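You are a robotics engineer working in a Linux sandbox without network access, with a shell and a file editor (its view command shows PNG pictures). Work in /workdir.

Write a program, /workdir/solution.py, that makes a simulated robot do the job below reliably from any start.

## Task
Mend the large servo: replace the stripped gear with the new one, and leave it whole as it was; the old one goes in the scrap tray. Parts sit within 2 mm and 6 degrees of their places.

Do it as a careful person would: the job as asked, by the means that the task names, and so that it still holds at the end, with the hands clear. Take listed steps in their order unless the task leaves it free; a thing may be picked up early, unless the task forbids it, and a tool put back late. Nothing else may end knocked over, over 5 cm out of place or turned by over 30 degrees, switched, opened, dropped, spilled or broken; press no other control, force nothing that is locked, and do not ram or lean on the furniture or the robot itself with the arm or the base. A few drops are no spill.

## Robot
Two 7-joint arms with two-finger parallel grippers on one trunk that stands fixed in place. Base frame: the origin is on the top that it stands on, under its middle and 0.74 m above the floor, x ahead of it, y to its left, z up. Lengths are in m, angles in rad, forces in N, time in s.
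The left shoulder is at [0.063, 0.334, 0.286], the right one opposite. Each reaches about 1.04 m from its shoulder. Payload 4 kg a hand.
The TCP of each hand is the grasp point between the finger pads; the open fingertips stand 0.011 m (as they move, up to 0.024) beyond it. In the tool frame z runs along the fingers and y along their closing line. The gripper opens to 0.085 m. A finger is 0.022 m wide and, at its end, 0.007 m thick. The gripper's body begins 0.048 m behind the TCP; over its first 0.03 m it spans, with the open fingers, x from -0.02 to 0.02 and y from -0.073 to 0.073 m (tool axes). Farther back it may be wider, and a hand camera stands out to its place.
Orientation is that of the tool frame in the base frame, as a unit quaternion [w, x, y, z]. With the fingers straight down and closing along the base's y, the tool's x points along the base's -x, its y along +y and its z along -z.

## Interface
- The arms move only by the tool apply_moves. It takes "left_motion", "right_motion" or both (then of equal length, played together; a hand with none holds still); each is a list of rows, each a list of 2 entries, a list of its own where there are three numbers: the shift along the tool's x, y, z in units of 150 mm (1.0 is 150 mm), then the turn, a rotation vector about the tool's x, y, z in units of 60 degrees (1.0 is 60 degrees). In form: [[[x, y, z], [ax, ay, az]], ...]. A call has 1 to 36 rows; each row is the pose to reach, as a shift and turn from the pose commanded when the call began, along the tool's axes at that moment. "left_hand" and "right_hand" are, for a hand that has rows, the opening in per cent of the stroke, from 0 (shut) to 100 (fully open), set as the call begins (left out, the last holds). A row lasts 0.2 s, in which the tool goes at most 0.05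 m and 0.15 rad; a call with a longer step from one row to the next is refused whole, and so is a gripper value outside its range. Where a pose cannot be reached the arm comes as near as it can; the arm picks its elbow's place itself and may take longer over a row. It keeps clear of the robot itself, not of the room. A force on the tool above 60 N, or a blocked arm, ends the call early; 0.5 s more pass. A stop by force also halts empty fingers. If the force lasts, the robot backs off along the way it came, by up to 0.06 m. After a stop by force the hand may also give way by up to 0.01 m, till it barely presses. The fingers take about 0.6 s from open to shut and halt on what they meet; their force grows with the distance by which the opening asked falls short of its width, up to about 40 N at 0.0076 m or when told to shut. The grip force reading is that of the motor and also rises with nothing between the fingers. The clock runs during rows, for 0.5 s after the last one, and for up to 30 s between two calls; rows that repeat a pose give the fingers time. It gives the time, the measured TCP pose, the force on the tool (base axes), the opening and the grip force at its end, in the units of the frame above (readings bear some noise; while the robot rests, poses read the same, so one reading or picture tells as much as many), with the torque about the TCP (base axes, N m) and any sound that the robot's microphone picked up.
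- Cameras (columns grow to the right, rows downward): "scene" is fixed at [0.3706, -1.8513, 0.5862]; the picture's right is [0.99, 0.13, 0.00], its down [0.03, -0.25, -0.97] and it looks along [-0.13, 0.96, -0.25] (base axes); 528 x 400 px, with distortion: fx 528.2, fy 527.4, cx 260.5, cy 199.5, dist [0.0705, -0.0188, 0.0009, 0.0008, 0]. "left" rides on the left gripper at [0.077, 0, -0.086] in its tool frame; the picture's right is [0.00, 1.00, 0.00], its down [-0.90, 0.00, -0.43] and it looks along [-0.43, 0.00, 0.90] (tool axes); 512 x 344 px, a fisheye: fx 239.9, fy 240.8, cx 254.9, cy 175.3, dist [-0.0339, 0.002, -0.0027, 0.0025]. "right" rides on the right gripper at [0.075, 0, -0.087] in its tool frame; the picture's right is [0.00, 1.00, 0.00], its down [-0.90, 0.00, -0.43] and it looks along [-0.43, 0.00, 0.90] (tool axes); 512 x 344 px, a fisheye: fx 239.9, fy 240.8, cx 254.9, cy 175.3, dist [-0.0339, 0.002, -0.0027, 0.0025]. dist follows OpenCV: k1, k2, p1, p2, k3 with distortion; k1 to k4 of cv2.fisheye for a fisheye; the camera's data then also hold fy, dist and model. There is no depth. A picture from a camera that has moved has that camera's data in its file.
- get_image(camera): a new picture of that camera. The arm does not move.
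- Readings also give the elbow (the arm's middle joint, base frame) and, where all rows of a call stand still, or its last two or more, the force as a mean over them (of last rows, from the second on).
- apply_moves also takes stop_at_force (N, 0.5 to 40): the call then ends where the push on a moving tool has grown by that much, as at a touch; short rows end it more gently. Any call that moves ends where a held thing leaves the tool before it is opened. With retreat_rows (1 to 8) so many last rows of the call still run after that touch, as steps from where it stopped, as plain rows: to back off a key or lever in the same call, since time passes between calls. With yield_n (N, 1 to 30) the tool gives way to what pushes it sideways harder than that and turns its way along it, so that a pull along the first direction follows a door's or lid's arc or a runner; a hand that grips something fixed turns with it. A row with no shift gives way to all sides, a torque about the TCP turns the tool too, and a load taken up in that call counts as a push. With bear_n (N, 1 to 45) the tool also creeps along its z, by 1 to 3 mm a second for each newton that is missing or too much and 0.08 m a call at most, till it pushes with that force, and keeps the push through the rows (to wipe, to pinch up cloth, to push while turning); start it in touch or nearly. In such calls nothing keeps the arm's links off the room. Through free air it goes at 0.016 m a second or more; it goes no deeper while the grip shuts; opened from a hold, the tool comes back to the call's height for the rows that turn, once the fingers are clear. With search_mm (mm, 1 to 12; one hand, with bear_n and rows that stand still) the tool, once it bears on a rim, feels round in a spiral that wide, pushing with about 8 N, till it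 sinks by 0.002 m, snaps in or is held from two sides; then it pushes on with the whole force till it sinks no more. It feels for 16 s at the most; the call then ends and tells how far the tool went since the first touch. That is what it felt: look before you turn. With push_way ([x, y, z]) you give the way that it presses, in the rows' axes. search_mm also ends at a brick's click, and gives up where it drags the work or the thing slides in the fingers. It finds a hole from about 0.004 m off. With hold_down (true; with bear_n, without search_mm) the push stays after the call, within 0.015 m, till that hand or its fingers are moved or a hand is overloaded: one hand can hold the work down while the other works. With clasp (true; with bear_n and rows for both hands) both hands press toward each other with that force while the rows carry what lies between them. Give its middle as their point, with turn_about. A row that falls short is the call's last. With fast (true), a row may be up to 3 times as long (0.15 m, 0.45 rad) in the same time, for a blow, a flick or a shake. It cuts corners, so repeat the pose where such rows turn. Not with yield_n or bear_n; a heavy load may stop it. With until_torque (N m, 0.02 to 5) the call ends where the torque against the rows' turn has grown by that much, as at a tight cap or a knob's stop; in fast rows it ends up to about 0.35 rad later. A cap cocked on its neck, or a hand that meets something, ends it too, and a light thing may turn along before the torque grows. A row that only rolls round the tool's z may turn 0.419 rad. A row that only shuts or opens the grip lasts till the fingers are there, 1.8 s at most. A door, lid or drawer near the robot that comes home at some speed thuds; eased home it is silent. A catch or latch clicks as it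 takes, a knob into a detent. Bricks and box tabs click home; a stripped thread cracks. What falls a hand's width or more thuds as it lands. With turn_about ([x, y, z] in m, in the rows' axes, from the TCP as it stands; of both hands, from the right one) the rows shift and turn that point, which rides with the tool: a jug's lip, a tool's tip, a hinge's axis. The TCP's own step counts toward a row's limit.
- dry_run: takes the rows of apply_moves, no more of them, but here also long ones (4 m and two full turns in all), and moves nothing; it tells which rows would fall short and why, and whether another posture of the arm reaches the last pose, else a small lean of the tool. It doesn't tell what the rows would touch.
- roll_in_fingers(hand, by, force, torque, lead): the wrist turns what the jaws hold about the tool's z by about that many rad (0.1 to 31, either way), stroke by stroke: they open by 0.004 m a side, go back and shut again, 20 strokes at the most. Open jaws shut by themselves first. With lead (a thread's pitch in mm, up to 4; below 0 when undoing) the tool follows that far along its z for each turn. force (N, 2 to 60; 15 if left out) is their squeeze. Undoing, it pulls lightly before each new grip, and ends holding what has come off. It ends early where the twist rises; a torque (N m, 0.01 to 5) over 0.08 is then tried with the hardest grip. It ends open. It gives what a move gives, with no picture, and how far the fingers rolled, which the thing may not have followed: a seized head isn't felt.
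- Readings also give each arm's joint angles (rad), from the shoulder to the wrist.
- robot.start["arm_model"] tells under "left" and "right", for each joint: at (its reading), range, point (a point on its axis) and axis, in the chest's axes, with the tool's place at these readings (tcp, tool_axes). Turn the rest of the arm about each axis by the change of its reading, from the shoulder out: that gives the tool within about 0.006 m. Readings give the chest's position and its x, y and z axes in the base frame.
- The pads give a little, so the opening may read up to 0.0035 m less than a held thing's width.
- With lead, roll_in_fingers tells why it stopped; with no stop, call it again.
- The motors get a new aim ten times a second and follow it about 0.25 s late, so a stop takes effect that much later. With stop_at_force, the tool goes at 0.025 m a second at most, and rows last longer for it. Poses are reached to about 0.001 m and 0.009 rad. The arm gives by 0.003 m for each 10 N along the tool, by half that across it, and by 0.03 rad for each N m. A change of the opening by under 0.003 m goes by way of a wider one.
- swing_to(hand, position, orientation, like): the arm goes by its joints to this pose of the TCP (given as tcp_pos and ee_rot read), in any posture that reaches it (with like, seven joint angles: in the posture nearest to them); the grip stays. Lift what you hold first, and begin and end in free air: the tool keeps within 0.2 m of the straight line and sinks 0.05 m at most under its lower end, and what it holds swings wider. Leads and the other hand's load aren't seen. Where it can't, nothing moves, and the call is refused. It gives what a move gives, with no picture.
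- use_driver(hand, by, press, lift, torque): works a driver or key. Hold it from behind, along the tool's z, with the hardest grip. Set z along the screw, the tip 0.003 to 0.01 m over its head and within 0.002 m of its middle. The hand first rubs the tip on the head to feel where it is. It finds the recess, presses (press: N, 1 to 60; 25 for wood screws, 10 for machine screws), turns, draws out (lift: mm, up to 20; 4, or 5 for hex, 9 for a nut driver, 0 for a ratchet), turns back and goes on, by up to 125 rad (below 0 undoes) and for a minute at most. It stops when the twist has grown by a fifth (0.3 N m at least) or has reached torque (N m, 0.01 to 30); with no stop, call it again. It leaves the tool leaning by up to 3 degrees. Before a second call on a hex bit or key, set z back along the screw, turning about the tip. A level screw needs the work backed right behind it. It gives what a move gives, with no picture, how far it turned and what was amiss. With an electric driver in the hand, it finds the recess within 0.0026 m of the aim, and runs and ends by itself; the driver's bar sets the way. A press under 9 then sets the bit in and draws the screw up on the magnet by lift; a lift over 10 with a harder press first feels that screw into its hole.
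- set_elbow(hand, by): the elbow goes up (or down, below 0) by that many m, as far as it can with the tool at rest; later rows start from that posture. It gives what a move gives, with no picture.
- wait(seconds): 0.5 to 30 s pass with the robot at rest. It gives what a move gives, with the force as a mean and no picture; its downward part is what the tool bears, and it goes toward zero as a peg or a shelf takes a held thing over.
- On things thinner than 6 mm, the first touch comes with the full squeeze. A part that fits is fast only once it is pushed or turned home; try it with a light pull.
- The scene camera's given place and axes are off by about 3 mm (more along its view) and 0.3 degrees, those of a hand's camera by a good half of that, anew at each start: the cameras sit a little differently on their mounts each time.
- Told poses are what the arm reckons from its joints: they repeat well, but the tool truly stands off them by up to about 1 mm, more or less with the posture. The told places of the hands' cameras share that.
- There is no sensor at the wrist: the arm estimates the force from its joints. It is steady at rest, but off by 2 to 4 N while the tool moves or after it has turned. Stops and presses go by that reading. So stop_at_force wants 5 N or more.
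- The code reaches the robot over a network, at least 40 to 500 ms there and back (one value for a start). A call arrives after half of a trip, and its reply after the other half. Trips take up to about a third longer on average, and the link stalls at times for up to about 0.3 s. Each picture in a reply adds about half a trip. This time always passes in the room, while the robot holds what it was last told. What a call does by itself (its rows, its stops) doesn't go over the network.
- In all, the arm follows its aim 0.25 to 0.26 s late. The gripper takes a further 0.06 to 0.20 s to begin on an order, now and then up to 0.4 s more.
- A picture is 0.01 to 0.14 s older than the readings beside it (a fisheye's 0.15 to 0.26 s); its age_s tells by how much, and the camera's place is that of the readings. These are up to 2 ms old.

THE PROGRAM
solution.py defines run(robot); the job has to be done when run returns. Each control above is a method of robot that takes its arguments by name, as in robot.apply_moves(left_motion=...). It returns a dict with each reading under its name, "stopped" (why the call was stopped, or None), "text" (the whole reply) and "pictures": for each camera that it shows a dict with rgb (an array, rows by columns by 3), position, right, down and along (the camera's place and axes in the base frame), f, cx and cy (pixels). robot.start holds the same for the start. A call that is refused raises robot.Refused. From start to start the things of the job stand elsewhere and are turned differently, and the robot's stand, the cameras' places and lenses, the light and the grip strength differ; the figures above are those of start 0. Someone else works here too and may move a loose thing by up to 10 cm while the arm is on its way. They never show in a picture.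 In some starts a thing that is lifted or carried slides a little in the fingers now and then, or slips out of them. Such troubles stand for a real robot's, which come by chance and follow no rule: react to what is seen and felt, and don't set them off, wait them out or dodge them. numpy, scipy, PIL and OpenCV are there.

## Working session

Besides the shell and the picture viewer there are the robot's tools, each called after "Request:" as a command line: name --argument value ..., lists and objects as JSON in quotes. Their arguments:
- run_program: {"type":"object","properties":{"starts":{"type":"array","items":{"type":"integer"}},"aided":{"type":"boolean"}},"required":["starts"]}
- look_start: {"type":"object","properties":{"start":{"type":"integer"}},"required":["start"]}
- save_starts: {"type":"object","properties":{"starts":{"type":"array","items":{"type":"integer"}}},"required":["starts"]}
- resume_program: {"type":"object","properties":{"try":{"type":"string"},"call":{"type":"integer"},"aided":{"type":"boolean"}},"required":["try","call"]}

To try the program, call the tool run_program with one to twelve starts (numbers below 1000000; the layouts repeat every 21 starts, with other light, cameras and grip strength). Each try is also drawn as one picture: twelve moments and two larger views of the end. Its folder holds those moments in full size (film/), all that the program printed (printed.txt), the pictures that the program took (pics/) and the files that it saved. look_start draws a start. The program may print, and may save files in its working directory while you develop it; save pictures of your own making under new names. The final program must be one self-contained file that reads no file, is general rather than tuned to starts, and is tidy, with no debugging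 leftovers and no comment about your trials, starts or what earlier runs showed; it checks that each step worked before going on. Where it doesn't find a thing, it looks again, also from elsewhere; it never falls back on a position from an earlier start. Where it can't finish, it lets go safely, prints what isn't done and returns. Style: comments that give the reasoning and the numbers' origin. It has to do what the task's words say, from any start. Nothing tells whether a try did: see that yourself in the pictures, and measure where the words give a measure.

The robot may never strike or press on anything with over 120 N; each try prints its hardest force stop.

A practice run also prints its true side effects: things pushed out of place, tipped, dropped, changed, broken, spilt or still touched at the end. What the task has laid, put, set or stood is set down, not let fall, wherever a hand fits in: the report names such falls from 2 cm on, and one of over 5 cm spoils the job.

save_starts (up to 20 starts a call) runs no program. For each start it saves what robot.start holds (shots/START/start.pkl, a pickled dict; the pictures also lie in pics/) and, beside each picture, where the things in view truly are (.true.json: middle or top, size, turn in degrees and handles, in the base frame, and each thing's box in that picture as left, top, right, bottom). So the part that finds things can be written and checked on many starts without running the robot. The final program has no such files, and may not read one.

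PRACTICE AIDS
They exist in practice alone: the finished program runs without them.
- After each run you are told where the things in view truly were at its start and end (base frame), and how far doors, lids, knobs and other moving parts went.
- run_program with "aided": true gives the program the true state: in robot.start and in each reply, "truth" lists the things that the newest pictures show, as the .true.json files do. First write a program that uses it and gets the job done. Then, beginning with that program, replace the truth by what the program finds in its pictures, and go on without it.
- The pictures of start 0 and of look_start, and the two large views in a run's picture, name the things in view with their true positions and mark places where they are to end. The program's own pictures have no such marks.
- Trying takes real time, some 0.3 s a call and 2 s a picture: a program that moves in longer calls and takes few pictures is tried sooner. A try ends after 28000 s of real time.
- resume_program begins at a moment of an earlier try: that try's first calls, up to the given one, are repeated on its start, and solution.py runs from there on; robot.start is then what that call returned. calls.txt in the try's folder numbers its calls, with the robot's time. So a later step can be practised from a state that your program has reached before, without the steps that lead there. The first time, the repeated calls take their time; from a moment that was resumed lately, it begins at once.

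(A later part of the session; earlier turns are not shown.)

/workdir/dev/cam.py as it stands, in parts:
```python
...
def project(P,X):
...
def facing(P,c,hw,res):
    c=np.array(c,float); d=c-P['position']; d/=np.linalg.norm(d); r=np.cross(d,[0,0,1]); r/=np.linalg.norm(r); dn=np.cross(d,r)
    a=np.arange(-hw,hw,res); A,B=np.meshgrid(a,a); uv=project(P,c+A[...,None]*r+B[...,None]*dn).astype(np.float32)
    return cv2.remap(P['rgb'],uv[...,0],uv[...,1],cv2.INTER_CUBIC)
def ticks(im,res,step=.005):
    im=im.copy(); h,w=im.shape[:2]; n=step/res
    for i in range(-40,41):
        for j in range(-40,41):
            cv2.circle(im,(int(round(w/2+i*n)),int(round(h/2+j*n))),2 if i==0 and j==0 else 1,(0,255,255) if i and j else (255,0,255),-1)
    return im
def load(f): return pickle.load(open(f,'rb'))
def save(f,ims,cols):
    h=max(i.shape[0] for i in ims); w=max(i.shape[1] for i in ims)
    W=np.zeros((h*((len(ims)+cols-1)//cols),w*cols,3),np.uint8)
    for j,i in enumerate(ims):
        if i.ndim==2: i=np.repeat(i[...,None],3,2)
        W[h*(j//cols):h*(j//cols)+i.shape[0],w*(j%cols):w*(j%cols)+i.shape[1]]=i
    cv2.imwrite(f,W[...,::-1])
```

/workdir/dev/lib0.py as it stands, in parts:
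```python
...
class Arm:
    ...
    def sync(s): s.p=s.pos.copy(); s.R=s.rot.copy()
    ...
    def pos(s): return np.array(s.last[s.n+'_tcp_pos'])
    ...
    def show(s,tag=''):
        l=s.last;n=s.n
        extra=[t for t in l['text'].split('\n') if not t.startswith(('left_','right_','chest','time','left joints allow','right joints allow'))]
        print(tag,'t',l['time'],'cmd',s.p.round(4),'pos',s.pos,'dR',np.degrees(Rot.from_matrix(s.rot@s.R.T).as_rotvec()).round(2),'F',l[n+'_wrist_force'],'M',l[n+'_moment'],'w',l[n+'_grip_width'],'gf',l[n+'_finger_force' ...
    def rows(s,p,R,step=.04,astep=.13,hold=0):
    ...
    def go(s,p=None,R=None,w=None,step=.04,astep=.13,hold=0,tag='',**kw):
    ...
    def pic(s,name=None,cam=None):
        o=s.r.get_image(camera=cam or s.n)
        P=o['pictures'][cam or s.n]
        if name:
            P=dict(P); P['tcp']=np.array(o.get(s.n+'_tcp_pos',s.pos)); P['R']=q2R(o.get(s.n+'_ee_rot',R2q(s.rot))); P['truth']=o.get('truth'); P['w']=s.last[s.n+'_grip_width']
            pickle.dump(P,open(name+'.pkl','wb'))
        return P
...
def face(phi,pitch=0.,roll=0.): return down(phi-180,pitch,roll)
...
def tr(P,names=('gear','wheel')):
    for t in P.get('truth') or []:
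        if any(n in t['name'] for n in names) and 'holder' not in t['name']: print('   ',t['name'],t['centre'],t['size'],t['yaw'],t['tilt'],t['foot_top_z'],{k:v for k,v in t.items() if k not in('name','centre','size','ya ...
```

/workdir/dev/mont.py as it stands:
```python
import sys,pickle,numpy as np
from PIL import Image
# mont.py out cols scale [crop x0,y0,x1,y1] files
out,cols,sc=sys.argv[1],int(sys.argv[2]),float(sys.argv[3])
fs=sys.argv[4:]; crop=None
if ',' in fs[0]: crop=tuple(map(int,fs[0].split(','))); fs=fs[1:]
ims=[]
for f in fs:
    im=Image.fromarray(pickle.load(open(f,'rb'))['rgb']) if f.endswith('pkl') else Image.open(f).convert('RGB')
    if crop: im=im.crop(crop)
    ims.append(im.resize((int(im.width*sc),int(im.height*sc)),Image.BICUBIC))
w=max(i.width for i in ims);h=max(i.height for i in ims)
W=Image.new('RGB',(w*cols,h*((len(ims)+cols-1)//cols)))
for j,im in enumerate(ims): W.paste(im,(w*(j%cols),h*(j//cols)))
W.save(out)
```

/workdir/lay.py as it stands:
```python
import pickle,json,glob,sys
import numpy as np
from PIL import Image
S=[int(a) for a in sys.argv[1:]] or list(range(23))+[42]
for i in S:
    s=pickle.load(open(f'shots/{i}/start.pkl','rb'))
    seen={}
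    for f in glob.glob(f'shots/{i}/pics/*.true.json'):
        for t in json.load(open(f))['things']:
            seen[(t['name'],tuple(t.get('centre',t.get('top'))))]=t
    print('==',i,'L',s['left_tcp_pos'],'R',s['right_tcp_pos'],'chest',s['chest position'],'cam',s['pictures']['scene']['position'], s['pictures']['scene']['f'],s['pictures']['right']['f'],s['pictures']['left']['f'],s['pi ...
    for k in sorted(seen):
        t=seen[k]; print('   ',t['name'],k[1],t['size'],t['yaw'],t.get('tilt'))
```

View /workdir/pics/a.png

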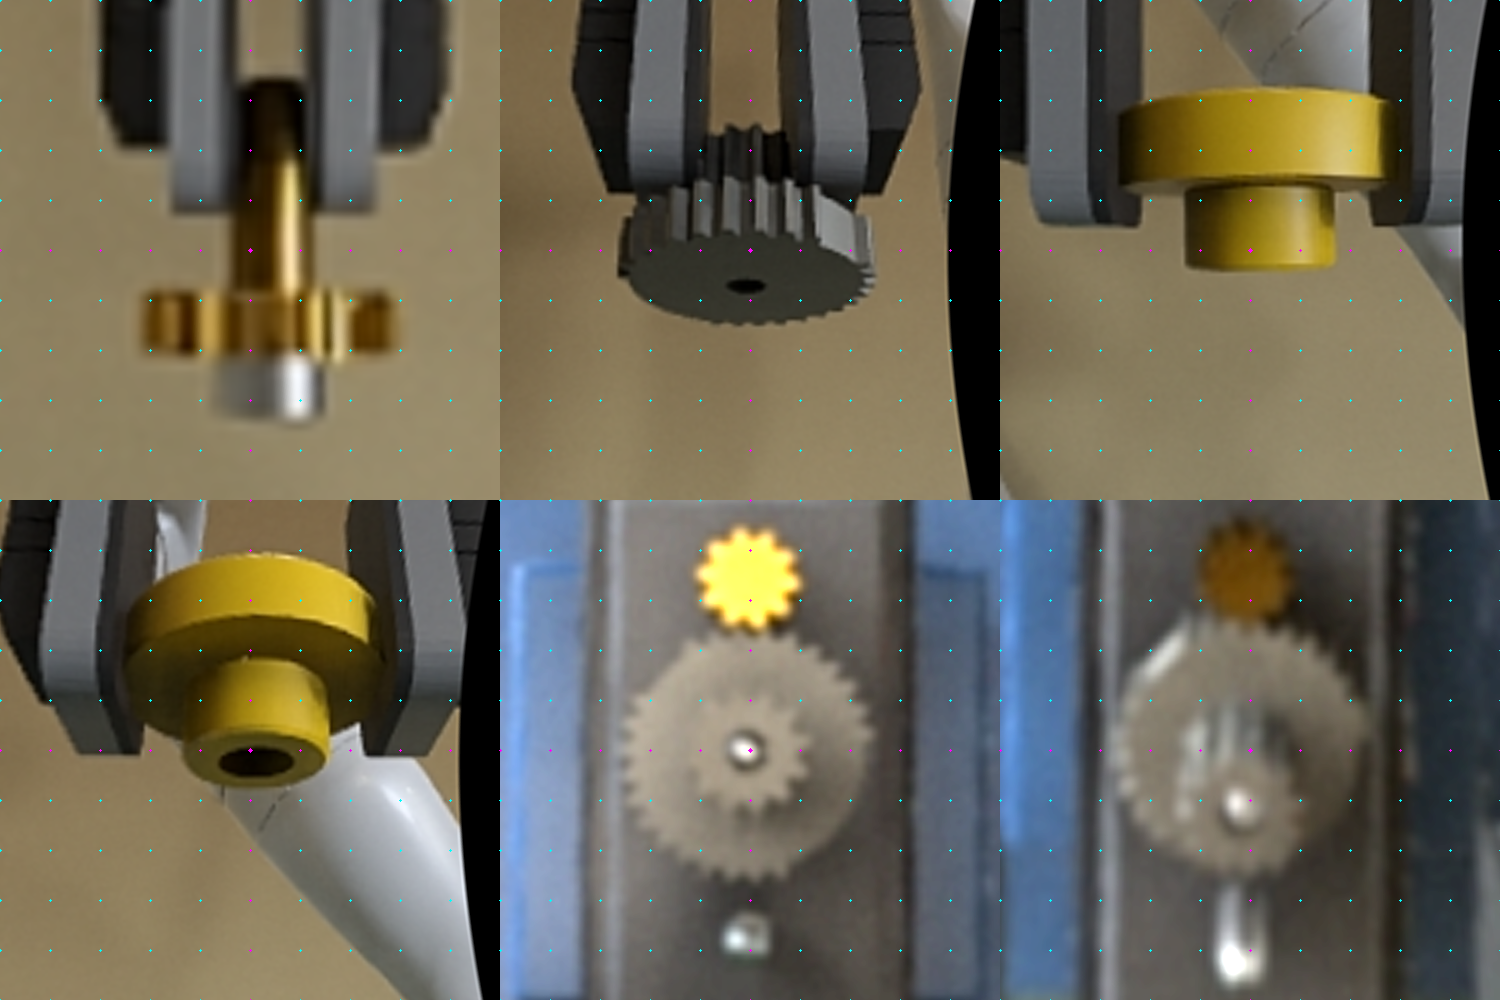

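```bash
cd /workdir
cat > /tmp/v.py <<'E'
import sys; sys.path.insert(0,'dev')
from cam import *
ims=[]
for i in range(12):
    s=load(f'shots/{i}/start.pkl')
    for n in ('left','right'):
        P=s['pictures'][n]; R=np.diag([-1,1,-1.])
        if i<5: print(i,n,(R@(P['position']-s[n+'_tcp_pos'])*1000).round(1),P['along'],P['right'],P['f'],P['fy'],P['cx'],P['cy'],P['dist'])
        ims.append(P['rgb'][190:290,120:390])
save('pics/a.png',ims,4)
E
python3 /tmp/v.py
sed -i "s/'stop',l\['stopped'\],extra)/'q',np.round(l[n+'_joint angles'],2).tolist(),extra)/" dev/lib0.py
cat > dev/e4.py <<'E'
def run(robot):
    A=Arm(robot,'right'); B=Arm(robot,'left')
    R=face(90)
    def take(n,x,y,z,w,lift):
        A.go([x,y,.15],R,w=w); A.go([x,y,z],hold=2); A.go(w=0,hold=4,tag='grip'); p=A.pos
        A.go([x,y,z+lift],step=.005,hold=2); tr(A.pic(n+'_held'),[n]); return p
    def put(x,y,z,w):
        A.go([x,y,A.p[2]]); A.go([x,y,z+.008]); A.go([x,y,z-.006],stop_at_force=6,step=.002,tag='touch'); A.go(w=w,hold=3); A.go([x,y,.14],hold=2)
    def trial(n,x,y,z,up,offs):
        for dx,dy in offs:
            X,Y=x+dx/1000,y+dy/1000
            A.go([X,Y,z+up],hold=1)
            A.go([X,Y,z-.003],stop_at_force=6,step=.002,tag=f'TRY {dx} {dy}')
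            if A.pos[2]>z+.002:
                A.go(hold=4,bear_n=10,search_mm=4,tag='SEARCH'); A.sync()
                tr(A.pic(),[n])
            A.go([A.p[0],A.p[1],z+up],R,step=.005)
    take('output',.177,.014,.090,.03,.05)
    trial('output',.177,.014,.090,.016,[(0,0),(.6,0),(1.2,0),(0,-1),(0,1),(2,-1),(-1,2)])
    A.go([.177,.014,.14])
    put(.28,.11,.038,.04)
    take('stripped',.177,.033,.083,.035,.05)
    trial('stripped',.177,.033,.083,.02,[(0,0),(.6,0),(1.2,0),(0,-1),(0,1),(2,-1),(-1,2)])
E
cat dev/lib0.py dev/e4.py > solution.py
```

```text
0 left [ 76.6   0.2 -86.6] [ 4.318e-01  8.000e-04 -9.020e-01] [-0.e+00  1.e+00  9.e-04] 239.9 240.8 254.9 175.3 [-0.0339  0.002  -0.0027  0.0025]
0 right [ 75.5   0.4 -86.8] [ 0.4309  0.0014 -0.9024] [-1.0e-04  1.0e+00  1.5e-03] 239.9 240.8 254.9 175.3 [-0.0339  0.002  -0.0027  0.0025]
1 left [ 75.3  -0.3 -87.6] [ 4.314e-01  2.000e-04 -9.022e-01] [6.e-04 1.e+00 6.e-04] 239.9 240.8 254.9 175.3 [-0.0339  0.002  -0.0027  0.0025]
1 right [ 74.4  -0.4 -87. ] [ 0.4294 -0.0015 -0.9031] [ 0.0011  1.     -0.0011] 239.9 240.8 254.9 175.3 [-0.0339  0.002  -0.0027  0.0025]
2 left [ 75.5  -0.2 -87.3] [ 0.4295  0.0014 -0.903 ] [-3.0e-04  1.0e+00  1.5e-03] 239.9 240.8 254.9 175.3 [-0.0339  0.002  -0.0027  0.0025]
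2 right [ 74.9  -0.6 -87. ] [ 0.4297  0.0013 -0.903 ] [8.0e-04 1.0e+00 1.8e-03] 239.9 240.8 254.9 175.3 [-0.0339  0.002  -0.0027  0.0025]
3 left [ 75.6  -0.4 -87.4] [ 0.4299  0.0012 -0.9029] [5.0e-04 1.0e+00 1.6e-03] 239.9 240.8 254.9 175.3 [-0.0339  0.002  -0.0027  0.0025]
3 right [ 74.7  -0.7 -86.9] [ 4.298e-01  7.000e-04 -9.029e-01] [9.0e-04 1.0e+00 1.3e-03] 239.9 240.8 254.9 175.3 [-0.0339  0.002  -0.0027  0.0025]
4 left [ 75.   -0.2 -87.2] [ 4.295e-01  3.000e-04 -9.031e-01] [6.e-04 1.e+00 6.e-04] 239.9 240.8 254.9 175.3 [-0.0339  0.002  -0.0027  0.0025]
4 right [ 74.5  -0.2 -87. ] [ 0.4307  0.001  -0.9025] [1.0e-04 1.0e+00 1.1e-03] 239.9 240.8 254.9 175.3 [-0.0339  0.002  -0.0027  0.0025]
```

View /workdir/pics/a.png

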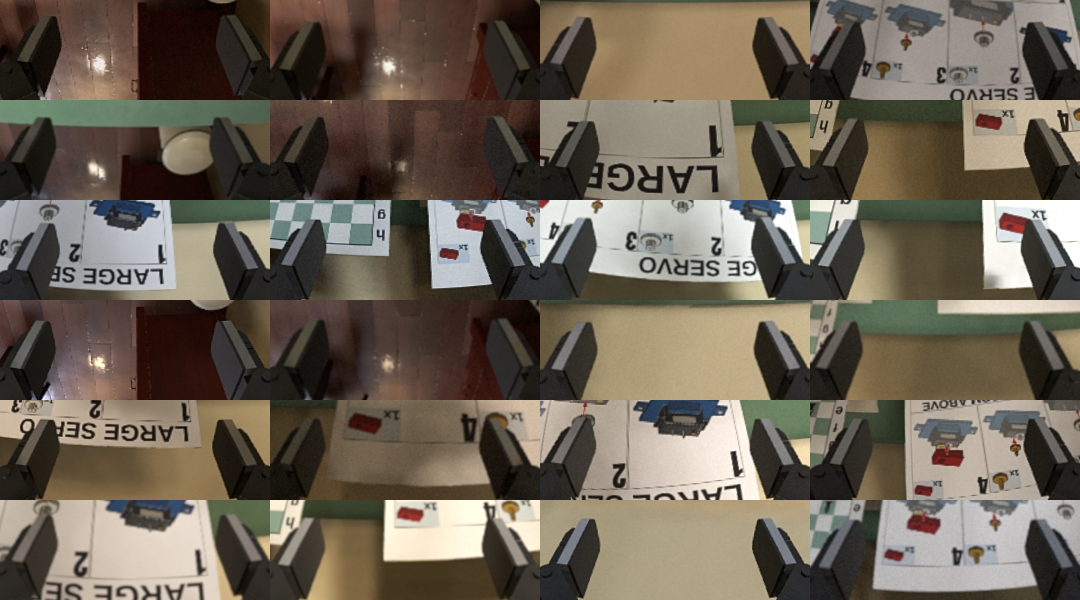

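Request:
resume_program --try "runs/004_start14" --call 50 --aided true

```text
start 14: the program ran to its end; ended at 198 s after 64 calls; force stops 0; side effects: sv worn is still touched; picture: runs/006_start14/film.png
truly, at the start (base frame, m): new gear middle [0.087, 0.057, 0.008], turned -173.0 degrees; gear cover middle [0.177, 0.03, 0.062], turned -90.0 degrees; drive wheel middle [0.177, 0.014, 0.086], turned -90.0 degrees; scrap top [0.091, -0.123, 0.004], turned -94.0 degrees; position card middle [0.466, -0.435, 0.124], turned -90.0 degrees; leaflet middle [0.472, 0.001, 0.133], turned -88.0 degrees; gear holder middle [0.188, 0.208, 0.011], turned -90.0 degrees; small dish middle [0.227, 0.42, 0.011], turned -90.0 degrees; trackball ball middle [0.182, -0.253, 0.025], turned -161.0 degrees; small dish middle [0.182, -0.253, 0.011], turned -64.0 degrees
truly, at the end (base frame, m): new gear middle [0.087, 0.057, 0.008], turned -173.0 degrees; output gear middle [0.28, 0.109, 0.017], turned -90.0 degrees; gear cover middle [0.28, 0.03, 0.013], turned -90.0 degrees; drive wheel middle [0.279, -0.06, 0.008], turned -90.0 degrees; stripped gear middle [0.177, 0.033, 0.08], turned -90.0 degrees; scrap top [0.091, -0.123, 0.004], turned -94.0 degrees; gear holder middle [0.188, 0.208, 0.011], turned -90.0 degrees; scrap tray middle [0.091, -0.123, 0.012], turned -94.0 degrees; leaflet middle [0.472, 0.001, 0.133], turned -88.0 degrees; trackball ball middle [0.182, -0.253, 0.025], turned -161.0 degrees; small dish middle [0.182, -0.253, 0.011], turned -64.0 degrees; small dish middle [0.227, 0.42, 0.011], turned -90.0 degrees; puzzle piece middle [0.217, 0.518, 0.009], turned 179.0 degrees; puzzle piece middle [0.217, 0.615, 0.009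], turned -88.0 degrees; puzzle piece middle [0.077, 0.518, 0.009], turned -1.0 degrees; puzzle piece middle [0.077, 0.421, 0.009], turned -177.0 degrees
g as the tool got"]
 t 178.1 cmd [0.1771 0.0331 0.103 ] pos [0.1778 0.0332 0.1027] dR [-0.41 -0.41 -0.  ] F [0.2, 0.6, 0.5] M [-0.13, 0.0, 0.14] w 0.0099 gf 40.2 q [1.12, 0.48, -0.18, 2.01, 0.15, 0.67, 0.16] []
 t 179.1 cmd [0.179 0.032 0.103] pos [0.1793 0.0318 0.1027] dR [-0.41 -0.41 -0.  ] F [-0.7, 0.7, 0.9] M [-0.22, 0.03, 0.07] w 0.0099 gf 40.2 q [1.12, 0.48, -0.18, 2.01, 0.15, 0.67, 0.17] []
TRY 2 -1 t 180.6 cmd [0.179 0.032 0.08 ] pos [0.1794 0.0319 0.0989] dR [-0.41 -0.41 -0.  ] F [-0.2, -0.2, 0.8] M [0.17, -0.18, 0.02] w 0.0099 gf 39.9 q [1.12, 0.49, -0.18, 2.01, 0.16, 0.66, 0.16] ["stopped in row 4 (right hand): the force on the tool changed by as much as was asked; the commanded pose now lies on the row's line, as far along as the tool got"]
SEARCH t 186.1 cmd [0.1794 0.0319 0.0989] pos [0.1773 0.0328 0.0828] dR [ 0.41  0.24 -0.08] F [1.3, -1.7, -0.6] M [0.31, 0.04, 0.09] w 0.0099 gf 39.7 q [1.12, 0.52, -0.18, 2.03, 0.16, 0.6, 0.15] ['the right tool went since the first touch: [-0.0023, 0.0009, -0.016]', 'stopped in row 5 (right hand): it sank and bears again, or is held from two sides; the commanded pose is now the measured one']
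 t 187.9 cmd [0.1773 0.0328 0.103 ] pos [0.1774 0.033  0.103 ] dR [ 0.   -0.16 -0.08] F [0.2, -1.5, -1.4] M [0.38, -0.11, 0.13] w 0.0099 gf 40.4 q [1.11, 0.48, -0.2, 2.01, 0.15, 0.66, 0.16] []
 t 188.9 cmd [0.176 0.035 0.103] pos [0.1762 0.0351 0.103 ] dR [ 0.   -0.16 -0.08] F [-0.2, -2.6, -0.8] M [0.54, -0.05, 0.12] w 0.0099 gf 39.8 q [1.12, 0.48, -0.2, 2.01, 0.15, 0.66, 0.16] []
TRY -1 2 t 190.6 cmd [0.176 0.035 0.08 ] pos [0.1764 0.0356 0.0989] dR [ 0.   -0.16 -0.08] F [-0.1, 0.3, 0.8] M [-0.05, -0.16, -0.18] w 0.0099 gf 39.3 q [1.12, 0.49, -0.19, 2.01, 0.15, 0.65, 0.16] ["stopped in row 5 (right hand): the force on the tool changed by as much as was asked; the commanded pose now lies on the row's line, as far along as the tool got"]
SEARCH t 196.0 cmd [0.1764 0.0356 0.0989] pos [0.1772 0.0329 0.0829] dR [ 0.32 -0.16  0.  ] F [0.3, 1.9, 2.1] M [-0.43, -0.04, 0.01] w 0.0099 gf 39.7 q [1.12, 0.52, -0.19, 2.04, 0.17, 0.59, 0.14] ['the right tool went since the first touch: [0.0009, -0.0027, -0.016]', 'stopped in row 5 (right hand): it sank and bears again, or is held from two sides; the commanded pose is now the measured one']
 t 197.8 cmd [0.1772 0.0329 0.103 ] pos [0.1772 0.0334 0.1033] dR [-0.    0.16 -0.08] F [-0.7, 0.8, -0.7] M [-0.25, -0.16, -0.04] w 0.0099 gf 39.9 q [1.1, 0.48, -0.21, 2.01, 0.15, 0.67, 0.17] []
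```

```bash
cd /workdir; D=runs/006_start14; grep -E "^(TRY|SEARCH|grip|touch|    )" $D/printed.txt | sed -E 's/ M \[[^]]*\]//; s/stopped in row.*/STOP/; s/ dR \[[^]]*\]//' | cut -c1-420
```

```text
grip t 88.0 cmd [0.177 0.014 0.09 ] pos [0.1775 0.0145 0.0905] F [0.6, -0.7, 0.1] w 0.0083 gf 39.8 q [1.13, 0.48, -0.14, 2.08, 0.11, 0.59, 0.22] []
    output gear [0.177, 0.014, 0.119] [0.025, 0.024, 0.034] -90.0 0 [0.102, 0.136] {}
TRY 0 0 t 95.2 cmd [0.177 0.014 0.087] pos [0.1775 0.0143 0.0907] F [0.2, -0.7, 2.0] w 0.0083 gf 39.5 q [1.15, 0.47, -0.12, 2.08, 0.09, 0.59, 0.24] ["STOP
TRY 0.6 0 t 100.4 cmd [0.1776 0.014  0.087 ] pos [0.1772 0.0141 0.0907] F [0.3, 0.5, 1.2] w 0.0083 gf 40.3 q [1.14, 0.47, -0.12, 2.08, 0.1, 0.59, 0.23] ["STOP
TRY 1.2 0 t 105.5 cmd [0.1782 0.014  0.087 ] pos [0.1774 0.0147 0.0905] F [-2.6, 0.3, 0.6] w 0.0083 gf 39.6 q [1.15, 0.48, -0.12, 2.08, 0.11, 0.6, 0.22] ["STOP
TRY 0 -1 t 109.7 cmd [0.177 0.013 0.087] pos [0.1782 0.0124 0.1015] F [-0.4, -1.0, 0.8] w 0.0083 gf 39.5 q [1.14, 0.45, -0.13, 2.08, 0.1, 0.62, 0.23] ["STOP
SEARCH t 115.1 cmd [0.1782 0.0124 0.1015] pos [0.177  0.0147 0.0904] F [2.0, -1.0, -0.2] w 0.0083 gf 40.2 q [1.14, 0.48, -0.13, 2.07, 0.11, 0.6, 0.22] ['the right tool went since the first touch: [-0.0014, 0.0022, -0.011]', 'STOP
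TRY 0 1 t 120.6 cmd [0.177 0.015 0.087] pos [0.1773 0.0151 0.0906] F [0.0, -1.2, 1.0] w 0.0083 gf 39.8 q [1.13, 0.48, -0.14, 2.08, 0.11, 0.59, 0.22] ["STOP
TRY 2 -1 t 125.8 cmd [0.179 0.013 0.087] pos [0.1774 0.0141 0.0903] F [-1.3, 1.1, 2.5] w 0.0083 gf 39.9 q [1.13, 0.47, -0.14, 2.09, 0.12, 0.58, 0.22] ["STOP
TRY -1 2 t 131.0 cmd [0.176 0.016 0.087] pos [0.1772 0.0152 0.0905] F [-0.4, -0.6, 2.5] w 0.0083 gf 39.7 q [1.14, 0.48, -0.14, 2.08, 0.12, 0.6, 0.21] ["STOP
touch t 137.9 cmd [0.28  0.11  0.032] pos [0.2801 0.1094 0.0383] F [-0.2, 0.1, 0.3] w 0.0083 gf 40.0 q [1.02, 0.77, -0.13, 1.68, 0.14, 0.7, 0.35] ["STOP
grip t 146.3 cmd [0.177 0.033 0.083] pos [0.1767 0.0335 0.0832] F [1.9, -2.1, 1.8] w 0.0099 gf 40.2 q [1.13, 0.52, -0.18, 2.04, 0.17, 0.6, 0.15] []
    stripped gear [0.176, 0.033, 0.11] [0.025, 0.023, 0.016] -90.0 1 [0.102, 0.118] {}
TRY 0 0 t 153.8 cmd [0.177 0.033 0.08 ] pos [0.1769 0.0333 0.0831] F [-0.7, 0.3, 1.7] w 0.0099 gf 39.9 q [1.14, 0.52, -0.16, 2.04, 0.15, 0.6, 0.16] ["STOP
TRY 0.6 0 t 159.4 cmd [0.1776 0.033  0.08  ] pos [0.177  0.033  0.0831] F [0.3, 0.0, 2.6] w 0.0099 gf 40.3 q [1.13, 0.52, -0.17, 2.03, 0.15, 0.6, 0.17] ["STOP
TRY 1.2 0 t 165.0 cmd [0.1782 0.033  0.08  ] pos [0.1778 0.0333 0.0831] F [-0.2, -0.6, 2.0] w 0.0099 gf 40.1 q [1.12, 0.52, -0.18, 2.03, 0.15, 0.6, 0.17] ["STOP
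TRY 0 -1 t 170.8 cmd [0.177 0.032 0.08 ] pos [0.1772 0.033  0.083 ] F [-0.8, 0.4, 1.3] w 0.0099 gf 40.1 q [1.12, 0.52, -0.18, 2.03, 0.15, 0.6, 0.17] ["STOP
TRY 0 1 t 176.7 cmd [0.177 0.034 0.08 ] pos [0.1771 0.0331 0.0831] F [-0.7, 0.8, 2.2] w 0.0099 gf 39.8 q [1.12, 0.52, -0.18, 2.03, 0.16, 0.6, 0.16] ["STOP
TRY 2 -1 t 180.6 cmd [0.179 0.032 0.08 ] pos [0.1794 0.0319 0.0989] F [-0.2, -0.2, 0.8] w 0.0099 gf 39.9 q [1.12, 0.49, -0.18, 2.01, 0.16, 0.66, 0.16] ["STOP
SEARCH t 186.1 cmd [0.1794 0.0319 0.0989] pos [0.1773 0.0328 0.0828] F [1.3, -1.7, -0.6] w 0.0099 gf 39.7 q [1.12, 0.52, -0.18, 2.03, 0.16, 0.6, 0.15] ['the right tool went since the first touch: [-0.0023, 0.0009, -0.016]', 'STOP
TRY -1 2 t 190.6 cmd [0.176 0.035 0.08 ] pos [0.1764 0.0356 0.0989] F [-0.1, 0.3, 0.8] w 0.0099 gf 39.3 q [1.12, 0.49, -0.19, 2.01, 0.15, 0.65, 0.16] ["STOP
SEARCH t 196.0 cmd [0.1764 0.0356 0.0989] pos [0.1772 0.0329 0.0829] F [0.3, 1.9, 2.1] w 0.0099 gf 39.7 q [1.12, 0.52, -0.19, 2.04, 0.17, 0.59, 0.14] ['the right tool went since the first touch: [0.0009, -0.0027, -0.016]', 'STOP
```

```bash
cd /workdir
cat > /tmp/v.py <<'E'
import sys; sys.path.insert(0,'dev')
from cam import *
ims=[]
def line(im,P,pts,col,sc,o):
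    uv=(project(P,np.array(pts))-o+.5)*sc-.5; cv2.polylines(im,[np.round(uv).astype(np.int32)],False,col,1)
def circ(c,r,z): 
    a=np.linspace(0,2*np.pi,40); return np.c_[c[0]+r*np.cos(a),c[1]+r*np.sin(a),z+0*a]
for i in (10,3,9,19,14,21):
    P=load(f'shots/{i}/start.pkl')['pictures']['scene']
    c=project(P,[0,0,.1]); o=np.clip(np.round(c-100),0,[328,200]).astype(int); sc=2.4
    im=cv2.resize(P['rgb'][o[1]:o[1]+200,o[0]:o[0]+200],None,fx=sc,fy=sc,interpolation=cv2.INTER_CUBIC); im=(255*(im/255.)**.6).astype(np.uint8)
    line(im,P,circ((0,0),.045,0),(255,0,0),sc,o); line(im,P,circ((0,0),.045,.04),(255,0,0),sc,o)
    line(im,P,[[.07,.022,.11],[.07,-.022,.11],[-.11,-.022,.11],[-.11,.022,.11],[.07,.022,.11]],(255,255,0),sc,o)
    line(im,P,[[0,0,.11],[-.1,0,.51]],(0,255,255),sc,o)
    for y in (.33,-.33): line(im,P,circ((.06,y),.046,0),(255,0,0),sc,o)
    ims.append(im)
save('pics/a.png',ims,3)
# the hand, seen from the side
ims=[]
for i,n in ((2,'right'),(6,'right'),(15,'right'),(21,'right')):
    s=load(f'shots/{i}/start.pkl');P=s['pictures']['scene']; c=np.array(s[n+'_tcp_pos'])+[0,0,.1]
    d=c-P['position'];print(np.degrees(np.arctan2(d[1],d[0])),d)
    im=facing(P,c,.15,.0007); im=(255*(im/255.)**.6).astype(np.uint8); ims.append(ticks(im,.0007,.02))
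save('pics/b.png',ims,4)
E
python3 /tmp/v.py
```

```text
114.6240496409885 [-0.1865  0.4069  0.0398]
91.5077821357825 [-0.0229  0.87   -0.0798]
122.8251906166601 [-0.4522  0.701   0.0904]
-133.9760167459274 [-0.5797 -0.6008  0.0678]
```

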